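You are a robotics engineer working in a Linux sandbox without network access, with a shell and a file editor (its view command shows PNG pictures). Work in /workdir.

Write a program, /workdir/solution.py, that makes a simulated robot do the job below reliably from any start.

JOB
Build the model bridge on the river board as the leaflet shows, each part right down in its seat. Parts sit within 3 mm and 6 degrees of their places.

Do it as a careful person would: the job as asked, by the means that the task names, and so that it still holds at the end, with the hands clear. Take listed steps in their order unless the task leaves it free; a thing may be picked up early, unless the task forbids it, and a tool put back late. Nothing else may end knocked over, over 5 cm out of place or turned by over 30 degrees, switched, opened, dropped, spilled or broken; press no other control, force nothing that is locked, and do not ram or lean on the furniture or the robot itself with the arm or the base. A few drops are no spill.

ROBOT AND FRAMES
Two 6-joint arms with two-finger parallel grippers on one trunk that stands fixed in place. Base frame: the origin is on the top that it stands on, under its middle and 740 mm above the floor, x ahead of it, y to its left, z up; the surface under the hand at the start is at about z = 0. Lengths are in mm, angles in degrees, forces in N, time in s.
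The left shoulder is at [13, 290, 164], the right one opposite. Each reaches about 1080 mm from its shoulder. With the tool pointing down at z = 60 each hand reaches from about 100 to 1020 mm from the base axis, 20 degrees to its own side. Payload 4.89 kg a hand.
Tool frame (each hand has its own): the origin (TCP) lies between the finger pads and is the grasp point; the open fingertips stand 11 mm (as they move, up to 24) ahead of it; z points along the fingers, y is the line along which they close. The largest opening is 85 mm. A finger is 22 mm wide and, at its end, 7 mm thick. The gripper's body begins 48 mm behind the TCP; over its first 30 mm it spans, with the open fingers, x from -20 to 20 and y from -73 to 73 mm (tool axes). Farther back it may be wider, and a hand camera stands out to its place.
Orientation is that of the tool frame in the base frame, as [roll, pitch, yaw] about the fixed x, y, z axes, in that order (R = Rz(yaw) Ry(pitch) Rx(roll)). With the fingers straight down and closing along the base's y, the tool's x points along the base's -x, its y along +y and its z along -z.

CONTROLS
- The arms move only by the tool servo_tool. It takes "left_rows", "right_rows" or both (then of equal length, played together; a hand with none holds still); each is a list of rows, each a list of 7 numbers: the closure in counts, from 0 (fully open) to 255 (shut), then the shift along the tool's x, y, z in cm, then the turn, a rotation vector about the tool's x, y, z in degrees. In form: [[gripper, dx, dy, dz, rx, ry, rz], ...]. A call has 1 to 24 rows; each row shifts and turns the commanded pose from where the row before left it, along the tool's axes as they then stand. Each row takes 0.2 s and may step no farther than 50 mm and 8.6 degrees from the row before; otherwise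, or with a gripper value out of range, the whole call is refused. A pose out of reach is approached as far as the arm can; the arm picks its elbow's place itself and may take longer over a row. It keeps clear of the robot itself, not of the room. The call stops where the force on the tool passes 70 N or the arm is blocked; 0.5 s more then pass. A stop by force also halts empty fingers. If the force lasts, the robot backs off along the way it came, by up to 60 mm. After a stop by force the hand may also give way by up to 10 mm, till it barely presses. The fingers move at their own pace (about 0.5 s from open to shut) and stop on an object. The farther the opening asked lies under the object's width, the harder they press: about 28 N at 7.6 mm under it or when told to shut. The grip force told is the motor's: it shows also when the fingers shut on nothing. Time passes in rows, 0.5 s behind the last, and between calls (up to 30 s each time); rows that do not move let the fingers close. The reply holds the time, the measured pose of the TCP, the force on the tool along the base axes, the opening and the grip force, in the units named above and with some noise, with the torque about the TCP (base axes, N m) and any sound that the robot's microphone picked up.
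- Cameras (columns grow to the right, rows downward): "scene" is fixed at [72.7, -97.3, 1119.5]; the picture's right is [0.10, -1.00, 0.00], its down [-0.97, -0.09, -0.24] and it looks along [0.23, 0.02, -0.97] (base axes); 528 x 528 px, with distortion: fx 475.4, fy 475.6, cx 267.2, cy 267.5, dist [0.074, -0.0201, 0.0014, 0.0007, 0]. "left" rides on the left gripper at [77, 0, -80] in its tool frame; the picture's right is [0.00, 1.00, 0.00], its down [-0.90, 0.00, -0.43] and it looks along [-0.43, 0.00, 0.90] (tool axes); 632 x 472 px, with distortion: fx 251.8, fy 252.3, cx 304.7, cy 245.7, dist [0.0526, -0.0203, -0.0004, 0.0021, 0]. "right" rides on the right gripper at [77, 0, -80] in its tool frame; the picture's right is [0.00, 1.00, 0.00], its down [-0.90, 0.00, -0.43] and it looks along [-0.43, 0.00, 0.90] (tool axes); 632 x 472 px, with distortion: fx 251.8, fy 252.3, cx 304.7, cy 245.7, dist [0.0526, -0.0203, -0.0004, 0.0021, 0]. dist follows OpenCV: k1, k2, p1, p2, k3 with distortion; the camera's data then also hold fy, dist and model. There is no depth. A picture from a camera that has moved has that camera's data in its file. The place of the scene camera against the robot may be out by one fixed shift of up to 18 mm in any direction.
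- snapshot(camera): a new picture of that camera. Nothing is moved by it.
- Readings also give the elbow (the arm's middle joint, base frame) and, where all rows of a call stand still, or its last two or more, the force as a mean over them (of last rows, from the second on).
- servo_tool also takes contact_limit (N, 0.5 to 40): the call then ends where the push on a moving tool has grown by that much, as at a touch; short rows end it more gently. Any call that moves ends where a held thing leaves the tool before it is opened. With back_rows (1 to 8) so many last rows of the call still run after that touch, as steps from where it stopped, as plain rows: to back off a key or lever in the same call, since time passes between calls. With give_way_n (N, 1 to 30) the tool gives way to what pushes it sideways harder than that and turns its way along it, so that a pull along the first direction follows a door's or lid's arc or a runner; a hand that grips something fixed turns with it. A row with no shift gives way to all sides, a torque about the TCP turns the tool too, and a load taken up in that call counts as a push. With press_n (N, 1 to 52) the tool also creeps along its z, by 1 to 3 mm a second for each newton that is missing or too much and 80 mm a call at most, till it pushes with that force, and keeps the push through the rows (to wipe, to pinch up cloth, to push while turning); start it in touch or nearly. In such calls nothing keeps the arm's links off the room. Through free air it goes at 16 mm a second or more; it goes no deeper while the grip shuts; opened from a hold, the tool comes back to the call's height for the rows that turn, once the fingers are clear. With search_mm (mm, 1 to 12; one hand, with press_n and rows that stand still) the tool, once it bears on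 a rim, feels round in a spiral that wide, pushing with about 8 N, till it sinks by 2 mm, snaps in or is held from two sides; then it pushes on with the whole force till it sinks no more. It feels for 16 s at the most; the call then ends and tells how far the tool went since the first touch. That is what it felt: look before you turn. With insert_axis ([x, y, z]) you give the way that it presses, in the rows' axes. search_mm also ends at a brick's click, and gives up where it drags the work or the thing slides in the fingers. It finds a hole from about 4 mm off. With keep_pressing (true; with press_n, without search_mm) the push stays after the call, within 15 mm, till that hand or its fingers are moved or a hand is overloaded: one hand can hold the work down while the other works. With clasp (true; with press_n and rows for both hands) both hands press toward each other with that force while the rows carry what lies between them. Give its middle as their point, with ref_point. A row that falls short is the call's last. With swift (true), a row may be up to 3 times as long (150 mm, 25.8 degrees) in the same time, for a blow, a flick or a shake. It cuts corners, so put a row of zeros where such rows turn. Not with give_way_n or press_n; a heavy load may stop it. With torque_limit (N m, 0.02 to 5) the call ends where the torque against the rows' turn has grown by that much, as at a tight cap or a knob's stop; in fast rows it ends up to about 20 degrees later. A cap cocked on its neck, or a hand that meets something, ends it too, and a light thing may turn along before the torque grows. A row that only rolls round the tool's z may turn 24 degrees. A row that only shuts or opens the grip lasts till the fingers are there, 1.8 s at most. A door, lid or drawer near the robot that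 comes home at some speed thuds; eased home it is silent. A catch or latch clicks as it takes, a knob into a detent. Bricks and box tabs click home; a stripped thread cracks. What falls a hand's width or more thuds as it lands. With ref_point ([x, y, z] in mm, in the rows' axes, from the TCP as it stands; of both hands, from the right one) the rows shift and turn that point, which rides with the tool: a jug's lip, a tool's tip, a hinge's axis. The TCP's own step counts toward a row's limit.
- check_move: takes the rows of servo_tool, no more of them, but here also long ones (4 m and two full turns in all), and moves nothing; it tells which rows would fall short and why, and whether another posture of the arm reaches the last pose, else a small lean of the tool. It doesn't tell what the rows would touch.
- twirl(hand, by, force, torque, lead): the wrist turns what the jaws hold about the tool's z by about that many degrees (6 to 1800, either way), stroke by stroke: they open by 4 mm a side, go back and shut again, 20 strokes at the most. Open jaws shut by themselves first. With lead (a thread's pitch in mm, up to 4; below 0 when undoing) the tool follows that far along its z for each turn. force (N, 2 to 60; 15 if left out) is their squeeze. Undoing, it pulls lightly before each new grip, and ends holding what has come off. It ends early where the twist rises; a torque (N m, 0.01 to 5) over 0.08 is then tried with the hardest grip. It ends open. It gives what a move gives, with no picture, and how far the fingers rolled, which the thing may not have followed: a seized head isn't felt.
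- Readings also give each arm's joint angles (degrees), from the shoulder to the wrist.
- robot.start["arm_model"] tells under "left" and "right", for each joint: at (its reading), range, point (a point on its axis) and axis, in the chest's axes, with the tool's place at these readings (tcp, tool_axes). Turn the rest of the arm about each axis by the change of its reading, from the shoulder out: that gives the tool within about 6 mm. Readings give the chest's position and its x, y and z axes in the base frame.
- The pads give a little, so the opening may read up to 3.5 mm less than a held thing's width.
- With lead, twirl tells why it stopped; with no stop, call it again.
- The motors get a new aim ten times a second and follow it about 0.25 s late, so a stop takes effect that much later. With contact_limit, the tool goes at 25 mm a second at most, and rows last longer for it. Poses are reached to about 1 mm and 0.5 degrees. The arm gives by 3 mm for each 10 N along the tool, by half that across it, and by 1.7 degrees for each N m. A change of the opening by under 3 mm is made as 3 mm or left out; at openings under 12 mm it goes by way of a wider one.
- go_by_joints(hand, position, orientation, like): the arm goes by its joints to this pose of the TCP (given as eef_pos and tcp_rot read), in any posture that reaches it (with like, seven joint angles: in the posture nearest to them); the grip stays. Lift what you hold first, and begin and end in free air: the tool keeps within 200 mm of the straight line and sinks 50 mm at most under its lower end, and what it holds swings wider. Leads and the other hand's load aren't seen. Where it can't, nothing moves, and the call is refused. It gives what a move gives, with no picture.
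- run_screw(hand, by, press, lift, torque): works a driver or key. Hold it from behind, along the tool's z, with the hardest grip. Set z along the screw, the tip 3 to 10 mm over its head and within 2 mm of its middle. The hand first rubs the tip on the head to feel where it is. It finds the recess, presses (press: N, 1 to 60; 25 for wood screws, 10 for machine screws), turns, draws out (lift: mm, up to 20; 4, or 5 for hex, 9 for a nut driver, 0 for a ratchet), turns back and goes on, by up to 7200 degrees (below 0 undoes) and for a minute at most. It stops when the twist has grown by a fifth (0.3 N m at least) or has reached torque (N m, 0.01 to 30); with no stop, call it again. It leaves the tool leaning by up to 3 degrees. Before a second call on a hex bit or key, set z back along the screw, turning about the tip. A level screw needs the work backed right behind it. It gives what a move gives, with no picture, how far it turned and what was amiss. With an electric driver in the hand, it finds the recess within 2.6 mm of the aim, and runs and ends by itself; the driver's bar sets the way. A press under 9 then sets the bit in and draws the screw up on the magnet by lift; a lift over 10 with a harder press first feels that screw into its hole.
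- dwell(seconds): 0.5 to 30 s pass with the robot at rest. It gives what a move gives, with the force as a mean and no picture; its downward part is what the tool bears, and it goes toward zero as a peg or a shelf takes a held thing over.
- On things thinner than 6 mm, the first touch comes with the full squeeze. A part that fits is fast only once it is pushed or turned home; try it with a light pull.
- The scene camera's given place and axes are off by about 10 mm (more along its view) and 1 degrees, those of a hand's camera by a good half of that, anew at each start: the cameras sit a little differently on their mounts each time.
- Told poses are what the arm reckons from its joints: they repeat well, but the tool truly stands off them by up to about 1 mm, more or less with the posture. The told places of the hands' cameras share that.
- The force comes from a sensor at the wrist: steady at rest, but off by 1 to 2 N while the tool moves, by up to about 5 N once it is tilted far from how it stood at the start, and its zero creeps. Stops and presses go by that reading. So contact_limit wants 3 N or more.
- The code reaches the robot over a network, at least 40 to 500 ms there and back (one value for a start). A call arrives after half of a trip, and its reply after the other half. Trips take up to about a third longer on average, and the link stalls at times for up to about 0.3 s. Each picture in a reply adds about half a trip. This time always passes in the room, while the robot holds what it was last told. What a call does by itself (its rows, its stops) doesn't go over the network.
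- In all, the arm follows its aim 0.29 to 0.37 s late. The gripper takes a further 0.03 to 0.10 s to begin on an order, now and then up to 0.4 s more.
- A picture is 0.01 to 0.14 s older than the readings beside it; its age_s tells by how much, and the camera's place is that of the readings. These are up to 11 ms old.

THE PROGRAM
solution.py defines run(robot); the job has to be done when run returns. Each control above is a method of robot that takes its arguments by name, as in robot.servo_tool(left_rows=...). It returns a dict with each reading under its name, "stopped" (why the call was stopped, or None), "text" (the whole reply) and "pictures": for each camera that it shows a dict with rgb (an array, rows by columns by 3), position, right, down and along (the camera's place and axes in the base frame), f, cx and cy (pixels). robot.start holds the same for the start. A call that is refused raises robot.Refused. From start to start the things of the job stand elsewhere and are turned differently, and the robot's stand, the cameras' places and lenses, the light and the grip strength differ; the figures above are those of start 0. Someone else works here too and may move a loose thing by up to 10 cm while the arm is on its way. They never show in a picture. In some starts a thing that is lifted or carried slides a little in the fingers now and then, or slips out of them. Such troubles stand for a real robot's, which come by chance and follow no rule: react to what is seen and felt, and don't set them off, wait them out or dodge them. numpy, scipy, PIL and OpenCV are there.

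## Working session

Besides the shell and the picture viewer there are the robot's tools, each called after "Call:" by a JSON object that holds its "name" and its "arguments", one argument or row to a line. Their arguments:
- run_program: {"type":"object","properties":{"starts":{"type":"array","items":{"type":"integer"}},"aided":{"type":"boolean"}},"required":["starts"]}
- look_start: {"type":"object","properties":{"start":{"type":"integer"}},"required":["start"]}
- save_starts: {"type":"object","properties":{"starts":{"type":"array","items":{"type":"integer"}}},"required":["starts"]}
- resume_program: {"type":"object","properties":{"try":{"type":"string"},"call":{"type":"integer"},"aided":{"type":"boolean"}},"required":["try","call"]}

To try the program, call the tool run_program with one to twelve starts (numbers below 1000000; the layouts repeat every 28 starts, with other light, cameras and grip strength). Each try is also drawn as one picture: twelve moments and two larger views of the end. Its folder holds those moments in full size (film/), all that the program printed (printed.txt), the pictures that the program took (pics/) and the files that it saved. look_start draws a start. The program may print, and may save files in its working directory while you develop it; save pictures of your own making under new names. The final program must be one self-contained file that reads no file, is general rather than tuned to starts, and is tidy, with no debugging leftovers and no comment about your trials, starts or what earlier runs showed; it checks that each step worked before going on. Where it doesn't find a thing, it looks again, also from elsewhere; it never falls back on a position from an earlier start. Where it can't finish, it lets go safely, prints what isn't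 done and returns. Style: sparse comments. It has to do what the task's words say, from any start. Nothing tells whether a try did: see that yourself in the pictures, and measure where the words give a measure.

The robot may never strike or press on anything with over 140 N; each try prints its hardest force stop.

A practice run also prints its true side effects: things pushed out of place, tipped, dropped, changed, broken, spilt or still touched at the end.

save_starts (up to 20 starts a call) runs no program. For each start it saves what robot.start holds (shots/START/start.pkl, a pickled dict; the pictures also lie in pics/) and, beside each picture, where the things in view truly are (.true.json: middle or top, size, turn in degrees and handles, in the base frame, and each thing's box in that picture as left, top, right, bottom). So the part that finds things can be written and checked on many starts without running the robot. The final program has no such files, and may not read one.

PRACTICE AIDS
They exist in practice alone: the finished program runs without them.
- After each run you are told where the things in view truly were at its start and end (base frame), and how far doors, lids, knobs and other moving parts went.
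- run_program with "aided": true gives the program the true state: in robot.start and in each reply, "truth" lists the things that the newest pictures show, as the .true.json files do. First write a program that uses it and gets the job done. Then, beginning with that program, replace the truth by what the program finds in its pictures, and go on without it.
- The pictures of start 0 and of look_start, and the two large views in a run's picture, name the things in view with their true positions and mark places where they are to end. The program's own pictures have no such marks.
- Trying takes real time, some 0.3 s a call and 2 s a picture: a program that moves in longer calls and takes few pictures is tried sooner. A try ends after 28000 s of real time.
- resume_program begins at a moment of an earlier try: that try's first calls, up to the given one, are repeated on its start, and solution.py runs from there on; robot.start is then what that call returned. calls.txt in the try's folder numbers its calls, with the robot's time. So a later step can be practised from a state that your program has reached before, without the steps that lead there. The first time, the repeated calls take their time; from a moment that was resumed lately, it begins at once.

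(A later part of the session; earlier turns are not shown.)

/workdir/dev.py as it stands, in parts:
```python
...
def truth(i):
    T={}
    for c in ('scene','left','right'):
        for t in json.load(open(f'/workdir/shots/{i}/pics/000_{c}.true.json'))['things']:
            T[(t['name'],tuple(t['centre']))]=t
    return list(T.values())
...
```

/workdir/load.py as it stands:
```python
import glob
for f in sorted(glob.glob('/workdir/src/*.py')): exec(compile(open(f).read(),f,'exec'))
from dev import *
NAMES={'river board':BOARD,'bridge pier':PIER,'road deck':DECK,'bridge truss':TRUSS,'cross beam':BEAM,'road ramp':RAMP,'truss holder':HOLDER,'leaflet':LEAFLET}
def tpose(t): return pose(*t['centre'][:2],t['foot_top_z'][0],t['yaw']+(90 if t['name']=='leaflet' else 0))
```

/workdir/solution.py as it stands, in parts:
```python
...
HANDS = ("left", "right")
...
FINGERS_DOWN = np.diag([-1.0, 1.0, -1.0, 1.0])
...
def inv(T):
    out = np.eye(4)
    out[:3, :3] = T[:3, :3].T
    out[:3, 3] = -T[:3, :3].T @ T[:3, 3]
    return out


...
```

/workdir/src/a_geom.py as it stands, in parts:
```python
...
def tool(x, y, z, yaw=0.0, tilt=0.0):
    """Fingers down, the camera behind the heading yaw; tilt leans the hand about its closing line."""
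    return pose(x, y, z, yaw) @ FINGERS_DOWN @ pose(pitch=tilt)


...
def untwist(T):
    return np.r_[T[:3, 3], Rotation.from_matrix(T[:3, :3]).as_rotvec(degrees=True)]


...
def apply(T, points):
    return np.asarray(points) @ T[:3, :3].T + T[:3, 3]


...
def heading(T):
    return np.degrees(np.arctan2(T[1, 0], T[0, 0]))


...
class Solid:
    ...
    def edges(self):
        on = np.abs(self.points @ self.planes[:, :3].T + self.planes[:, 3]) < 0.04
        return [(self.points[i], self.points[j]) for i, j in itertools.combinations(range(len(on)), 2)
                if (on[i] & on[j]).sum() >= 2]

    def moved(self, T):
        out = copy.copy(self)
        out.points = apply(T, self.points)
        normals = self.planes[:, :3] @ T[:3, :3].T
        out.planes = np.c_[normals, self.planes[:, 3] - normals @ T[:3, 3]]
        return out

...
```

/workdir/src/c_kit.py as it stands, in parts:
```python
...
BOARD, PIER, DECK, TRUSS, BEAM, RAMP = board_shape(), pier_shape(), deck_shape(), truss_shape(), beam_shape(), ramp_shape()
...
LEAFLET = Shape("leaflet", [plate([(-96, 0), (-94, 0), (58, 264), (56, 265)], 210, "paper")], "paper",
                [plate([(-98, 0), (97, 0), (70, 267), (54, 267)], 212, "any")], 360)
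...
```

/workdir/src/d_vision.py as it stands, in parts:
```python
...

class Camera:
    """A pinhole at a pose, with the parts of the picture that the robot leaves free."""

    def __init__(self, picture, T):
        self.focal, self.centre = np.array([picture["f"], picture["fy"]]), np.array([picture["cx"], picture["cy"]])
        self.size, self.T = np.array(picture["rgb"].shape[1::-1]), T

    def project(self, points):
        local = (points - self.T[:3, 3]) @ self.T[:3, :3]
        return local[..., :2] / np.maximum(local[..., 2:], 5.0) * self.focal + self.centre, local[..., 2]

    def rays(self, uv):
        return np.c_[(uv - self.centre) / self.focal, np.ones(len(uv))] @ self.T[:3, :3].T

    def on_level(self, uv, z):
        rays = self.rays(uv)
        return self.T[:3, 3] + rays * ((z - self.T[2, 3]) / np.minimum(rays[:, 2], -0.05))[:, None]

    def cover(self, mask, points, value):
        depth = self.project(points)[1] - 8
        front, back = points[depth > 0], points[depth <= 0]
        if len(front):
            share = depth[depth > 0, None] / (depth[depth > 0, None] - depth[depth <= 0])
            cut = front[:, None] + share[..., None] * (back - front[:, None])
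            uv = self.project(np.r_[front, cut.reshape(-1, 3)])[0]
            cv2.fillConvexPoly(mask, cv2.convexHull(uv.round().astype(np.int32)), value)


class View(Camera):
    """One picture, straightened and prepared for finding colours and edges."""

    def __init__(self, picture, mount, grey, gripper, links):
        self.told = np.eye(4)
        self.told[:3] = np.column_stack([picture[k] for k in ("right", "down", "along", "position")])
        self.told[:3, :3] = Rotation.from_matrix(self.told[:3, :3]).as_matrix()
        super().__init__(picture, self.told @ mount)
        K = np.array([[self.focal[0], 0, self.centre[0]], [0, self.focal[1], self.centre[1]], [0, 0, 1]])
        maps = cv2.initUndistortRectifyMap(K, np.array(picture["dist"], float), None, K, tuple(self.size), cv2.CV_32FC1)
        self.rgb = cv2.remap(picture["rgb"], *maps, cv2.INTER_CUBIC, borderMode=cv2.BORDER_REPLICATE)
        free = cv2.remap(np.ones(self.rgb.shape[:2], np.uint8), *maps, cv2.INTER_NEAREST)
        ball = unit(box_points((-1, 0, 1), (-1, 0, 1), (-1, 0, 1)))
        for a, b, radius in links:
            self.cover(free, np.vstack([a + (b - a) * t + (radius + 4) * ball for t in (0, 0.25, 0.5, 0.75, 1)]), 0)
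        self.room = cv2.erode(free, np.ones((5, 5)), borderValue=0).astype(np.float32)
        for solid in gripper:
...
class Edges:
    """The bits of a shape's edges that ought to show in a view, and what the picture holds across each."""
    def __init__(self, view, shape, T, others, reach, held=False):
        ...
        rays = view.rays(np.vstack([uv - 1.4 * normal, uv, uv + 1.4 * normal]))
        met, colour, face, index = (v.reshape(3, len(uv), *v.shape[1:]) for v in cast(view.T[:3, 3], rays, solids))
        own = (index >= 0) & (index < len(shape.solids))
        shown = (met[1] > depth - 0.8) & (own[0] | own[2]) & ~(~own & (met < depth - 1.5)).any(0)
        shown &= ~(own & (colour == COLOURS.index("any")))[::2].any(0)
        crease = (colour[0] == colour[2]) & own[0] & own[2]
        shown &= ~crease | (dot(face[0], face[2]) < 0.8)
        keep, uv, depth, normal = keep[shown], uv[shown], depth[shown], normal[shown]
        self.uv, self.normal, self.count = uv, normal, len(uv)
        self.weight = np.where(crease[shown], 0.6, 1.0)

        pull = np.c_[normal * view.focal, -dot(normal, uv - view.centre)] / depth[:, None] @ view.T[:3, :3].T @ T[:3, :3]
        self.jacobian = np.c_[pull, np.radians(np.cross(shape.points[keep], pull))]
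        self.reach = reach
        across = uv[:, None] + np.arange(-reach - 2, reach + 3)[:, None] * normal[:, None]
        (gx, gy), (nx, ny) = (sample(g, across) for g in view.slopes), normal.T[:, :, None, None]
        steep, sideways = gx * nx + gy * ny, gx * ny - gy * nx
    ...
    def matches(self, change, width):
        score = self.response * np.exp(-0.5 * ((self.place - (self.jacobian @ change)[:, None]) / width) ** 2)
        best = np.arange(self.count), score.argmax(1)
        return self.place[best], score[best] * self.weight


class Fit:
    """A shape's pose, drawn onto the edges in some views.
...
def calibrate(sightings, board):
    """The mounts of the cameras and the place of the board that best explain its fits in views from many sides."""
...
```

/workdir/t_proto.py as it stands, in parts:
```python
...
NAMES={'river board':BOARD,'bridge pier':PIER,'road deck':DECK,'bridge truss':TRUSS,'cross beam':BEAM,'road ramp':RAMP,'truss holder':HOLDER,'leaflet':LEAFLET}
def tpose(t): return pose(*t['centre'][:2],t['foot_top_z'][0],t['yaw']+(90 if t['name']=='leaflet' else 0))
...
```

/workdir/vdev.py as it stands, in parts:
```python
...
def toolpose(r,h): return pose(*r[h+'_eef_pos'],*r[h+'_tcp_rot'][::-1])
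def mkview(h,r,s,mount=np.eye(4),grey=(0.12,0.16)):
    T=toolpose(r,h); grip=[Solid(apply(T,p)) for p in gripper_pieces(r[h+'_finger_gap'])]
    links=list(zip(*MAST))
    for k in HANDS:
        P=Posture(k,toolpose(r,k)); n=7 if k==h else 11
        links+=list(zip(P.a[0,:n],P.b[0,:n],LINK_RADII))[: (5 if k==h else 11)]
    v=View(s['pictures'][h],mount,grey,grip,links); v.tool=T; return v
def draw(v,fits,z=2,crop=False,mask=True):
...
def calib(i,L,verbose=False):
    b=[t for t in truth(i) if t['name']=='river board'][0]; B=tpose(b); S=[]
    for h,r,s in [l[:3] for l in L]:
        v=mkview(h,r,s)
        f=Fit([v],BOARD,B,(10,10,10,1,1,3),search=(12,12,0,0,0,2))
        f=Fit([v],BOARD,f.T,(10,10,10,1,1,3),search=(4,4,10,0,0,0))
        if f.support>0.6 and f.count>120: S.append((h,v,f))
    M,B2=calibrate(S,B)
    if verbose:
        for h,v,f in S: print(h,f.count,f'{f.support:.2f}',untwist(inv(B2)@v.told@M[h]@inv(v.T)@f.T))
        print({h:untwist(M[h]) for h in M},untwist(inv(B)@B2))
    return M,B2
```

View /workdir/v/a.png

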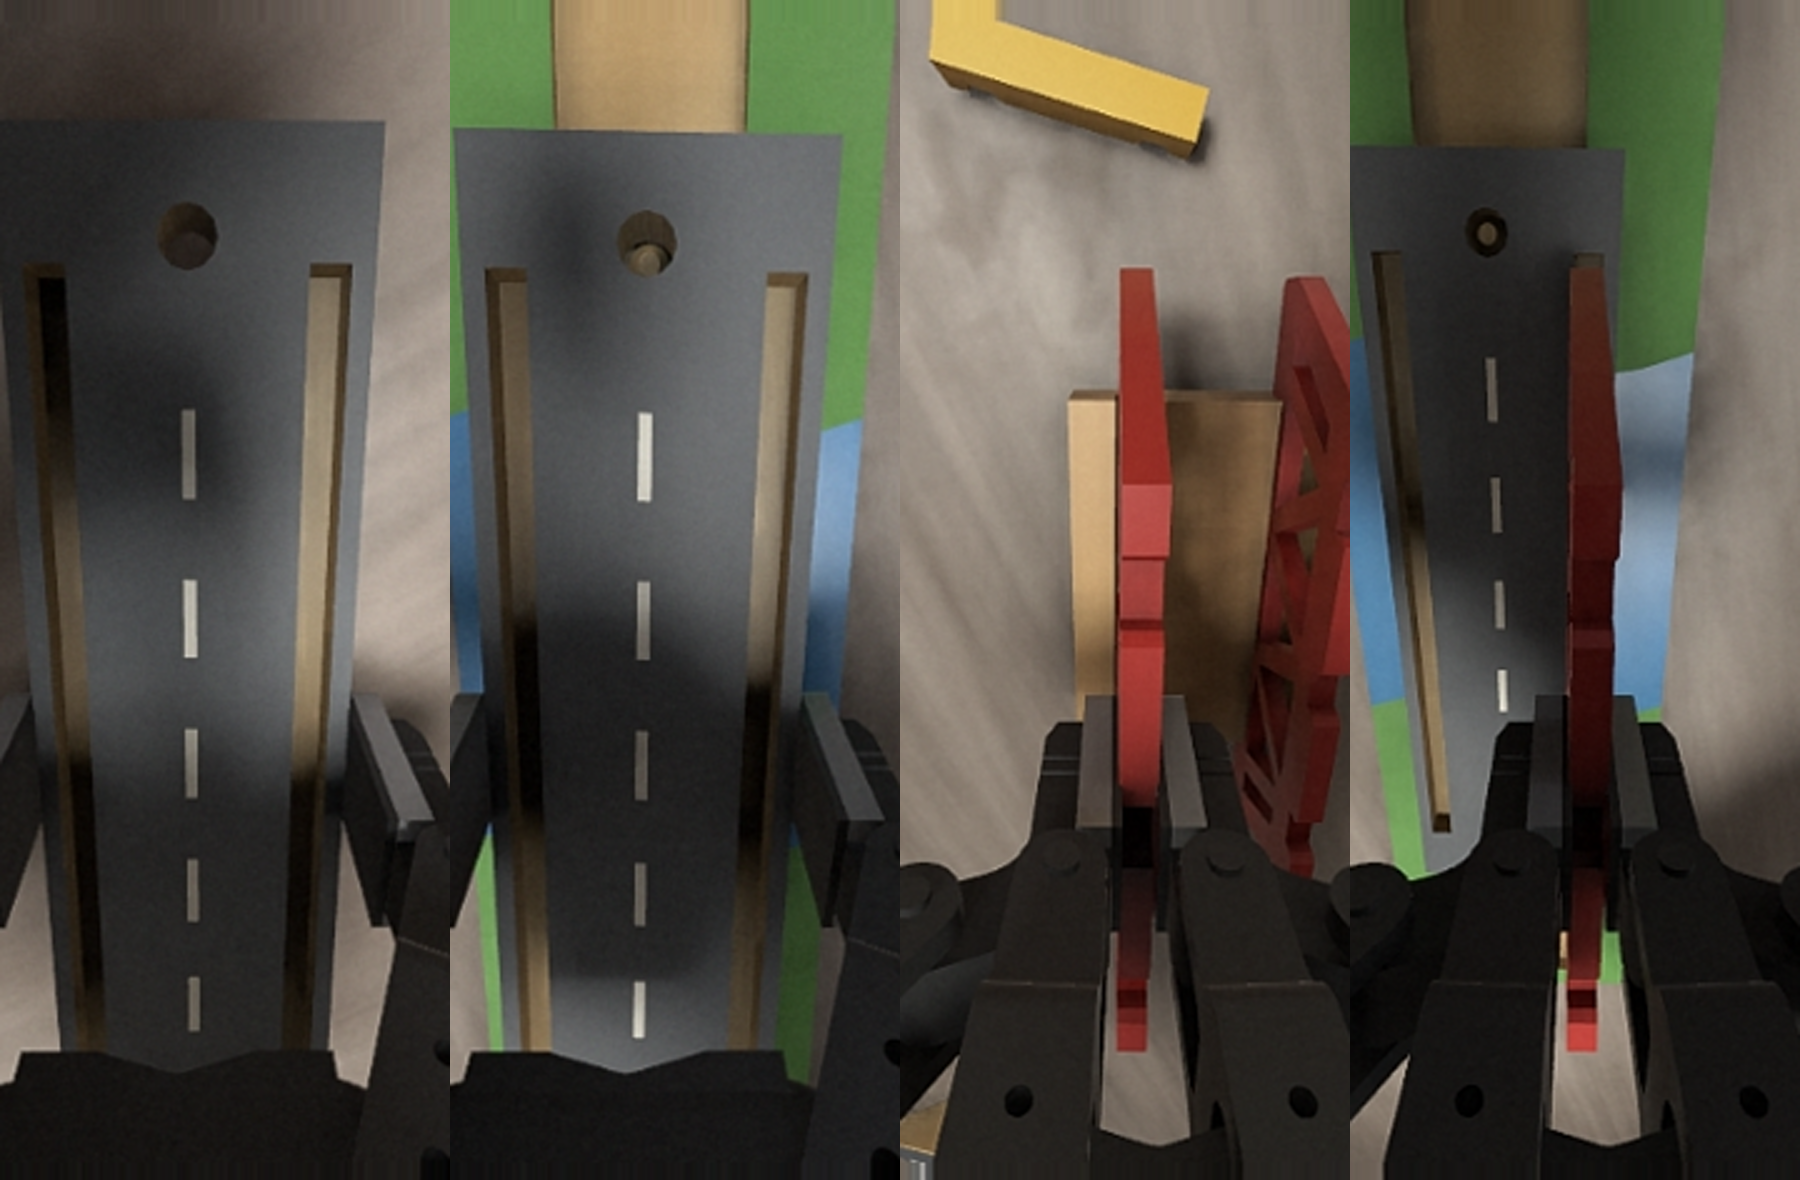

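```bash
cd /workdir && cat > t4.py <<'E'
exec(open('vdev.py').read())
N=np.eye(4); c,s_=np.cos(np.radians(25.5)),np.sin(np.radians(25.5))
N[:3]=np.array([[0,1,0],[-c,0,-s_],[-s_,0,c],[77,0,-80]]).T
def told(p):
    T=np.eye(4); T[:3]=np.column_stack([p[k] for k in ("right", "down", "along", "position")]); return T
for i,fs in ((0,['runs/007_start0','runs/008_start0']),(2,['runs/007_start2','runs/008_start2']),(5,['runs/007_start5'])):
  L=[l for f in fs for l in pickle.load(open(f+'/log.pkl','rb')) if len(l)==3 or l[3] in('hover','lifted','above','after')]
  for hand in HANDS:
    A=[];y=[];y2=[];P=[]
    for l in L:
        h,r,s=l[:3]
        if h!=hand: continue
        T=toolpose(r,h); C=told(s['pictures'][h]); E=T@N
        A.append(np.c_[np.eye(3),T[:3,:3]]); y.append(C[:3,3]-E[:3,3]); y2.append(Rotation.from_matrix(C[:3,:3]@E[:3,:3].T).as_rotvec(degrees=True)); P.append(np.r_[T[:3,3],heading(T@FINGERS_DOWN)])
    AA=np.vstack(A)
    for yy in (y,y2):
        yy=np.concatenate(yy); x=np.linalg.solve(AA.T@AA+1e-3*np.eye(6),AA.T@yy); print(i,hand,len(A),x,(AA@x-yy).reshape(-1,3).std(0))
    if i==0 and hand=='left': print(np.c_[P,y,y2][:18])
E
python t4.py
```

```text
0 left 21 [-0.19  0.79 -0.04 -0.07  0.02  0.09] [0.16 0.13 0.14]
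0 left 21 [ 0.16  0.01  0.13 -0.    0.02  0.08] [0.03 0.03 0.02]
[[429.9  379.   330.2    0.1   -0.2    0.97  -0.05   0.16   0.04   0.04]
 [259.7  130.2  319.6  -10.2   -0.07   0.7   -0.12   0.15   0.04   0.07]
 [269.9  109.4  200.   -89.9    0.03   0.74   0.07   0.21   0.03   0.05]
 [229.5   20.3  199.7    0.    -0.27   0.54  -0.09   0.11   0.03   0.04]
 [170.5   80.1  200.5   59.9   -0.24   0.88  -0.2    0.16  -0.     0.05]
 [461.   316.5   95.7  -80.8   -0.11   0.93  -0.03   0.17   0.04   0.04]
 [461.3  316.9   75.9  -80.8   -0.31   0.83  -0.03   0.18   0.01   0.04]
 [221.2  164.7   67.5  164.9   -0.21   0.99  -0.1    0.11   0.01   0.04]
 [220.   163.9  110.1  164.9   -0.05   0.87  -0.03   0.16  -0.     0.04]
 [454.1  219.3   95.9  -53.3   -0.3    0.65   0.03   0.18  -0.02   0.04]
 [453.9  219.3   75.7  -53.2   -0.09   0.73   0.03   0.2    0.     0.04]
 [175.5   -5.3   68.3  165.    -0.38   0.77  -0.23   0.21  -0.02   0.04]
 [172.7   -6.5  109.   164.7   -0.38   0.7   -0.23   0.11  -0.06   0.06]
 [291.   424.4   83.1  -31.     0.06   1.    -0.15   0.16  -0.03   0.02]
 [291.7  424.3   63.   -31.    -0.     0.71   0.06   0.15   0.08   0.02]
 [198.7   81.9   92.3   74.9   -0.11   0.85  -0.47   0.17  -0.01   0.03]
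 [197.    77.   131.2   74.3   -0.17   0.75  -0.32   0.17   0.03   0.08]
 [445.9  116.1   87.9  -36.7    0.21   0.58  -0.23   0.14   0.03   0.08]]
0 right 23 [ 0.55 -0.17 -0.95 -0.03 -0.06 -0.27] [0.11 0.16 0.14]
0 right 23 [ 0.14  0.01 -0.03  0.    0.02 -0.11] [0.03 0.02 0.03]
2 left 11 [-0.03  0.62  0.19 -0.06  0.01  0.34] [0.17 0.12 0.18]
2 left 11 [ 0.02  0.03 -0.08  0.02  0.01 -0.08] [0.02 0.03 0.03]
2 right 5 [ 0.59 -0.11 -0.65  0.01 -0.08 -0.09] [0.11 0.1  0.06]
2 right 5 [ 0.03  0.06 -0.02  0.03  0.02 -0.05] [0.03 0.02 0.04]
5 left 5 [ 0.06 -0.65 -0.4  -0.03 -0.04 -0.26] [0.14 0.13 0.13]
5 left 5 [-0.05 -0.    0.15 -0.03 -0.02  0.07] [0.02 0.01 0.02]
5 right 5 [-0.36  0.05 -0.44 -0.12  0.11  0.19] [0.1  0.06 0.14]
5 right 5 [-0.03 -0.04  0.24 -0.02  0.02  0.19] [0.01 0.02 0.02]
```

```bash
cd /workdir && cat > t5.py <<'E'
exec(open('vdev.py').read())
N=np.eye(4); c,s_=np.cos(np.radians(25.5)),np.sin(np.radians(25.5))
N[:3]=np.array([[0,1,0],[-c,0,-s_],[-s_,0,c],[77,0,-80]]).T
SH={s.name:s for s in NAMES.values()}
def totool(L):
    out=[]
    for l in L:
        h,r,s=l[:3]; s=copy.deepcopy(s); C=toolpose(r,h)@N; p=s['pictures'][h]
        p['right'],p['down'],p['along'],p['position']=C[:3].T; out.append((h,r,s)+tuple(l[3:]))
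    return out
for mode in (0,1):
  print('mode',mode)
  for i in (0,2,5,7,13,24):
    L=pickle.load(open(f'runs/007_start{i}/log.pkl','rb'))
    if mode: L=totool(L)
    b=[t for t in truth(i) if t['name']=='river board'][0]; B=tpose(b); S=[]
    for h,r,s in L:
        v=mkview(h,r,s)
        f=Fit([v],BOARD,B,(10,10,10,1,1,3),search=(12,12,0,0,0,2))
        f=Fit([v],BOARD,f.T,(10,10,10,1,1,3),search=(4,4,14,0,0,0))
        f=Fit([v],BOARD,f.T,(10,10,10,1,1,3),search=(4,4,4,0,0,0))
        if f.support>0.6 and f.count>190: S.append((h,v,f))
    M={}
    for hand in HANDS:
        SS=[q for q in S if q[0]==hand]
        if len(SS)<3: continue
        m,B2=calibrate(SS,B); M.update(m)
        res=np.array([untwist(inv(B2)@v.told@M[h]@inv(v.T)@f.T) for h,v,f in SS])
        print(i,hand,len(SS),untwist(M[hand]),apply(B2,[0,0,0])[:2]-B[:2,3],np.median(np.abs(res),0))
    if i in (0,2):
        L=pickle.load(open(f'runs/008_start{i}/log.pkl','rb'))
        if mode: L=totool(L)
        for h,r,s,tag,kw in L:
            if tag=='lifted':
                v=mkview(h,r,s,M[h]); shape=SH[kw['shape']]; T=v.told@inv(N)@inv(kw['G'])
                f=Fit([v],shape,T,(3,3,3,3,3,3),search=(2,2,2,0,0,0),held=True)
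                print('   ',h,shape.name,untwist(inv(kw['G'])@inv(T)@f.T@kw['G']))
E
python t5.py
```

```text
mode 0
0 left 5 [ 4.3   3.7  -5.5   0.25  0.14  0.04] [0.   1.05] [0.26 0.15 0.05 0.25 0.1  0.04]
0 right 4 [-3.57  0.51 -0.52 -0.41 -0.09 -0.18] [0.2 0.5] [0.08 0.09 0.06 0.2  0.09 0.03]
    left pier [ 0.01  0.48  1.44 -0.36 -0.36  0.18]
    left pier [ 1.33  0.88  1.    0.22 -0.34 -0.22]
    left deck [ 0.62  0.52 -0.82 -0.21 -0.12 -0.  ]
    right truss [-0.08  0.28 -1.4  -0.4  -0.29  0.  ]
    right truss [-0.05  0.29 -1.37 -0.05 -0.16  0.02]
    right beam [ 0.73  0.71 -0.07  0.18  0.2  -0.53]
    left beam [-0.11  0.75 -0.54  0.58  0.28  0.16]
    right beam [ 1.46  0.5  -1.32  0.22  0.44 -0.17]
    right ramp [ 1.12  0.62  0.22 -0.35 -0.61 -0.24]
2 left 5 [ 2.05  0.4  -0.54 -0.36  0.52  0.16] [0.15 0.27] [0.16 0.1  0.11 0.1  0.06 0.03]
2 right 5 [  2.05  -4.75 -12.22  -0.49   0.28  -0.84] [ 0.26 -0.34] [0.18 0.13 0.35 0.11 0.13 0.03]
    left pier [ 0.14  0.43  1.44 -0.14 -0.56 -0.45]
    left pier [-0.55  0.33  0.66 -0.01 -0.09  0.  ]
5 left 4 [-5.62  1.62 13.23  0.23  0.48  0.45] [ 0.17 -1.09] [0.11 0.08 0.25 0.42 0.13 0.01]
5 right 4 [ 0.52 -3.61 -6.2   0.08  0.31  0.27] [-0.83 -0.76] [0.22 0.14 0.07 0.39 0.06 0.03]
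7 left 5 [ 0.93 -3.3   3.33  0.33 -0.11  0.08] [0.86 0.19] [0.12 0.1  0.44 0.36 0.08 0.03]
7 right 5 [ -0.18  -3.45 -13.5   -0.06   0.14  -0.06] [-0.36 -0.46] [0.04 0.07 0.22 0.19 0.1  0.01]
13 right 3 [ 1.11 -2.54  2.78 -0.54  0.27 -0.16] [ 1.32 -1.48] [0.18 0.33 0.34 0.5  0.07 0.01]
24 left 5 [  1.09   1.68 -11.64  -0.11  -0.17  -0.08] [-0.58 -0.2 ] [0.08 0.29 0.43 0.55 0.1  0.01]
24 right 5 [ 0.8  -0.26 15.47 -0.16  0.32 -0.12] [-0.62  1.  ] [0.11 0.15 0.42 0.24 0.1  0.01]
mode 1
0 left 5 [ 3.75  3.72 -5.46  0.27  0.26  0.08] [ 0.25 -0.36] [0.13 0.16 0.14 0.16 0.05 0.02]
0 right 4 [-4.21 -0.36 -0.06 -0.5   0.05 -0.2 ] [-0.49 -0.18] [0.05 0.13 0.1  0.23 0.05 0.02]
    left pier [-0.    0.14  1.5  -0.43 -0.33  0.2 ]
    left pier [ 1.31  0.54  1.09  0.16 -0.34 -0.21]
    left deck [ 0.61  0.19 -0.76 -0.31 -0.1  -0.01]
    right truss [ 0.2  -0.   -0.2  -0.42 -0.1  -0.16]
    right truss [ 0.39 -0.03 -0.64 -0.22 -0.23 -0.16]
    right beam [ 1.3  -0.03  0.34  0.34  0.28  0.22]
    left beam [-0.13  0.39 -0.65  0.44  0.56  0.19]
    right beam [ 1.95 -0.01 -0.68 -0.03  0.34  0.02]
    right ramp [1.54 0.17 0.4  1.42 0.32 0.05]
2 left 5 [ 1.91  0.46 -0.32 -0.33  0.55  0.14] [ 0.38 -0.48] [0.13 0.18 0.14 0.11 0.06 0.01]
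2 right 5 [  1.75  -5.05 -11.74  -0.48   0.29  -0.86] [-0.09 -0.46] [0.15 0.1  0.2  0.09 0.14 0.08]
    left pier [ 0.07  0.35  1.6  -0.22 -0.5  -0.48]
    left pier [-0.65  0.25  0.86 -0.   -0.04  0.01]
5 left 4 [-5.25  1.3  13.36  0.15  0.46  0.25] [ 0.13 -0.34] [0.23 0.29 0.35 0.48 0.12 0.03]
5 right 4 [ 1.03 -3.56 -5.58  0.13  0.25  0.23] [-0.65 -0.52] [0.11 0.15 0.17 0.31 0.05 0.03]
7 left 5 [ 1.14 -3.37  3.5   0.35 -0.17  0.2 ] [0.   0.35] [0.17 0.26 0.45 0.39 0.08 0.05]
7 right 5 [ -0.18  -3.7  -12.67  -0.05   0.08   0.05] [-0.02  0.12] [0.06 0.21 0.19 0.25 0.13 0.02]
13 right 3 [ 1.18 -3.41  3.42 -0.6   0.31 -0.29] [ 0.2  -0.59] [0.09 0.2  0.51 0.49 0.1  0.03]
24 left 5 [  0.59   1.65 -11.43  -0.06  -0.13  -0.04] [0.25 0.05] [0.08 0.23 0.42 0.51 0.08 0.04]
24 right 5 [ 0.64 -0.64 16.22 -0.16  0.37 -0.18] [-0.32  0.17] [0.1  0.15 0.08 0.39 0.17 0.03]
```

```bash
cd /workdir && python - <<'E'
s=open('src/d_vision.py').read()
s=s.replace('''    def __init__(self, picture, mount, grey, gripper, links):
        self.told = np.eye(4)
        self.told[:3] = np.column_stack([picture[k] for k in ("right", "down", "along", "position")])
        self.told[:3, :3] = Rotation.from_matrix(self.told[:3, :3]).as_matrix()
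        super().__init__(picture, self.told @ mount)
''','''    def __init__(self, picture, told, mount, grey, gripper, links):
        super().__init__(picture, told @ mount)
        self.told = told
''')
s=s.replace('''class Camera:''','''def told_place(picture):
    T = np.eye(4)
    T[:3, :3] = Rotation.from_matrix(np.column_stack([picture[k] for k in ("right", "down", "along")])).as_matrix()
    T[:3, 3] = picture["position"]
    return T


class Camera:''')
s=s.replace("self.uv, self.normal, self.count = uv, normal, len(uv)","self.uv, self.normal, self.count, self.keep = uv, normal, len(uv), keep")
open('src/d_vision.py','w').write(s)
s=open('vdev.py').read()
s=s.replace("def mkview","""N=np.eye(4); c_,s_=np.cos(np.radians(25.5)),np.sin(np.radians(25.5))
N[:3]=np.array([[0,1,0],[-c_,0,-s_],[-s_,0,c_],[77,0,-80]]).T
SH={s.name:s for s in NAMES.values()}
def mkview""",1).replace("View(s['pictures'][h],mount","View(s['pictures'][h],T@N,mount")
s=s.replace("""        f=Fit([v],BOARD,f.T,(10,10,10,1,1,3),search=(4,4,10,0,0,0))
        if f.support>0.6 and f.count>120""","""        f=Fit([v],BOARD,f.T,(10,10,10,1,1,3),search=(4,4,14,0,0,0))
        f=Fit([v],BOARD,f.T,(10,10,10,1,1,3),search=(4,4,4,0,0,0))
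        if f.support>0.6 and f.count>190""")
open('vdev.py','w').write(s)
E
cat > t6.py <<'E'
exec(open('vdev.py').read())
import sys
data=[]
for i in (0,2,5,7,24):
    L=pickle.load(open(f'runs/007_start{i}/log.pkl','rb')); M,B=calib(i,L)
    if i in (0,2): L+= [l for l in pickle.load(open(f'runs/008_start{i}/log.pkl','rb')) if l[3] in ('hover','lifted')]
    for l in L:
        h,r,s=l[:3]; v=mkview(h,r,s,M[h])
        th=[(NAMES[t['name']],tpose(t)) for t in s['truth'] if t['name'] in NAMES and t['tilt']==0]
        for k,(sh,T) in enumerate(th):
            if sh is LEAFLET or np.linalg.norm(T[:3,3]-v.T[:3,3])>330 or (len(l)>3 and l[3]=='lifted' and np.linalg.norm(T[:2,3]-v.tool[:2,3])<20): continue
            oth=[b.moved(T2) for j,(s2,T2) in enumerate(th) if j!=k and s2 is not LEAFLET for b in s2.solids]
            data.append((sh,T,v,oth))
for sh in [SH[n] for n in sys.argv[1:]]:
    groups={}; rows=[]; n=0
    for s2,T,v,oth in data:
        if s2 is not sh: continue
        f=Fit([v],sh,T,(2,2,.4,.15,.15,1),oth,search=(2,2,0,0,0,2))
        if f.count<40 or f.support<0.35: continue
        n+=1
        e=f.edges[0]; e=Edges(v,sh,f.T,oth,5); pl,w=e.matches(np.zeros(6),1.2)
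        for j,k in enumerate(e.keep):
            p,t=sh.points[k],sh.tangents[k]; foot=p-(p@t)*t
            sg=np.where(p<0,-1.,1.); sg[2]=1
            if sh.period==360: sg[0]=1
            key=tuple(np.round(foot*sg,0)+0.)+tuple(np.round(np.abs(t),1))
            groups.setdefault(key,[]).append(np.r_[e.jacobian[j,:3]*sg,pl[j],w[j]/e.weight[j]])
    print(sh.name,n)
    for key,g in sorted(groups.items()):
        g=np.array(g)
        if len(g)<25: continue
        A=g[:,:3]; w=g[:,4]; x=np.linalg.solve(A.T*w@A/w.sum()+0.03*np.eye(3),A.T*w@g[:,3]/w.sum())
        print('  ',np.array(key[:3]),np.array(key[3:]),len(g),f'w {w.mean():.2f}',x,f'rms {np.sqrt((w*(A@x-g[:,3])**2).sum()/w.sum()):.2f}')
E
python t6.py pier beam ramp deck board holder
```

```text
pier 10
   [ 0. 28.  1.] [1. 0. 0.] 118 w 0.78 [-0.   -0.16 -0.35] rms 0.33
   [ 0. 28. 34.] [1. 0. 0.] 234 w 0.92 [ 0.    0.03 -0.13] rms 0.29
   [2. 3. 0.] [0. 0. 1.] 35 w 0.50 [ 0.32 -0.22 -0.  ] rms 0.38
   [3. 2. 0.] [0. 0. 1.] 66 w 0.59 [ 0.07  0.07 -0.  ] rms 0.53
   [4. 0. 0.] [0. 0. 1.] 54 w 0.65 [ 0.04  1.02 -0.  ] rms 0.48
   [12.  0.  1.] [0. 1. 0.] 133 w 0.61 [-0.12  0.    0.17] rms 0.62
   [12.  0. 34.] [0. 1. 0.] 538 w 0.91 [-0.07 -0.   -0.06] rms 0.25
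   [12. 28.  0.] [0. 0. 1.] 269 w 0.79 [-0.13 -0.04 -0.  ] rms 0.35
   [18. 10. 11.] [0.4 0.2 0.9] 26 w 0.59 [ 0.56 -0.    0.25] rms 0.59
beam 18
   [ 0. 31.  0.] [1. 0. 0.] 78 w 0.91 [-0.   -0.12 -0.12] rms 0.22
   [ 0. 31. 20.] [1. 0. 0.] 203 w 0.92 [-0.    0.08 -0.16] rms 0.22
   [5. 0. 0.] [0. 1. 0.] 416 w 0.80 [-0.2  -0.   -0.14] rms 0.46
   [5. 0. 7.] [0. 1. 0.] 440 w 0.88 [-0.08  0.   -0.13] rms 0.34
   [5. 0. 8.] [0. 1. 0.] 278 w 0.88 [-0.    0.    0.07] rms 0.31
   [ 5.  0. 20.] [0. 1. 0.] 1436 w 0.92 [ 0.11  0.   -0.09] rms 0.31
   [ 5. 19.  0.] [0. 0. 1.] 53 w 0.79 [-0.24  0.01  0.  ] rms 0.42
   [ 5. 25.  0.] [0. 0. 1.] 43 w 0.81 [-0.17  0.04 -0.  ] rms 0.40
   [ 5. 31.  0.] [0. 0. 1.] 298 w 0.87 [ 0.   -0.11  0.  ] rms 0.37
ramp 6
   [-55.   0.   8.] [0. 1. 0.] 72 w 0.45 [-0.03 -0.   -0.47] rms 0.47
   [-54.   0.   8.] [0. 1. 0.] 68 w 0.38 [0.61 0.   1.02] rms 0.87
   [-9.  1. 24.] [0.9 0.  0.3] 160 w 0.94 [ 0.03 -0.05 -0.07] rms 0.34
   [-9.  1. 25.] [0.9 0.  0.3] 72 w 0.91 [ 0.13 -0.06 -0.37] rms 0.31
   [-9. 21. 24.] [0.9 0.  0.3] 288 w 0.52 [ 0.04 -0.08 -0.1 ] rms 0.72
   [-9. 21. 25.] [0.9 0.  0.3] 85 w 0.53 [ 0.07 -0.06 -0.2 ] rms 0.70
   [-9. 22. 25.] [0.9 0.  0.3] 386 w 0.40 [ 0.   -0.21 -0.01] rms 0.67
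   [ 0. 22.  0.] [1. 0. 0.] 167 w 0.69 [ 0.    0.01 -0.05] rms 0.18
   [54.  0. 47.] [0. 1. 0.] 68 w 0.62 [-0.35 -0.   -0.68] rms 0.35
   [55.  0.  0.] [0. 1. 0.] 25 w 0.87 [0.02 0.   0.08] rms 0.31
   [55.  0. 48.] [0. 1. 0.] 73 w 0.32 [ 0.38 -0.    0.  ] rms 0.55
   [55. 22.  0.] [0. 0. 1.] 83 w 0.79 [0.26 0.05 0.  ] rms 0.44
deck 9
   [ 0.  1. 14.] [1. 0. 0.] 167 w 0.85 [ 0.   -0.07  0.28] rms 0.14
   [ 0. 19. 14.] [1. 0. 0.] 380 w 0.91 [-0.    0.08  0.03] rms 0.18
   [ 0. 25. 14.] [1. 0. 0.] 370 w 0.92 [ 0.   -0.1   0.04] rms 0.20
   [ 0. 29.  0.] [1. 0. 0.] 242 w 0.76 [-0.    0.06 -0.12] rms 0.18
   [ 0. 29. 14.] [1. 0. 0.] 757 w 0.87 [-0.   -0.03 -0.02] rms 0.24
   [84.  0. 14.] [0. 1. 0.] 36 w 0.89 [ 0.06  0.   -0.03] rms 0.19
   [103.   0.  14.] [0. 1. 0.] 94 w 0.81 [ 0.04  0.   -0.04] rms 0.30
   [103.  29.   0.] [0. 0. 1.] 27 w 0.70 [-0.06  0.14 -0.  ] rms 0.36
board 25
   [ 0. 22. 20.] [1. 0. 0.] 1360 w 0.92 [ 0.    0.11 -0.03] rms 0.14
   [ 0. 28. 20.] [1. 0. 0.] 334 w 0.89 [ 0.    0.07 -0.04] rms 0.15
   [ 0. 55.  0.] [1. 0. 0.] 782 w 0.63 [ 0.   -0.31  0.12] rms 0.49
   [ 0. 55. 20.] [1. 0. 0.] 3161 w 0.94 [ 0.    0.07 -0.08] rms 0.13
   [ 49. 123.  20.] [0.9 0.4 0. ] 130 w 0.91 [ 0.05  0.13 -0.13] rms 0.11
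   [76.  0. 20.] [0. 1. 0.] 395 w 0.89 [-0.02  0.   -0.06] rms 0.13
   [100.   0.  20.] [0. 1. 0.] 367 w 0.91 [ 0.11 -0.   -0.19] rms 0.18
   [105.   0.  20.] [0. 1. 0.] 284 w 0.82 [-0.3   0.    0.12] rms 0.22
   [210.  85.  20.] [0.4 0.9 0. ] 130 w 0.91 [ 0.13  0.05 -0.03] rms 0.11
   [215.   0.  20.] [0. 1. 0.] 233 w 0.92 [-0.22 -0.   -0.09] rms 0.09
   [217.  55.   0.] [0. 0. 1.] 45 w 0.80 [ 0.31 -0.15 -0.  ] rms 0.46
   [225.   0.  20.] [0. 1. 0.] 494 w 0.94 [ 0.03 -0.    0.05] rms 0.09
holder 12
   [ 0. 38.  0.] [1. 0. 0.] 327 w 0.72 [ 0.   -0.14  0.26] rms 0.41
   [ 0. 38. 26.] [1. 0. 0.] 549 w 0.85 [-0.    0.09 -0.31] rms 0.34
   [55.  0.  0.] [0. 1. 0.] 216 w 0.78 [-0.14 -0.   -0.07] rms 0.31
   [55.  0. 26.] [0. 1. 0.] 326 w 0.77 [ 0.15 -0.   -0.2 ] rms 0.30
   [55. 38.  0.] [0. 0. 1.] 136 w 0.78 [0.21 0.03 0.  ] rms 0.46
```

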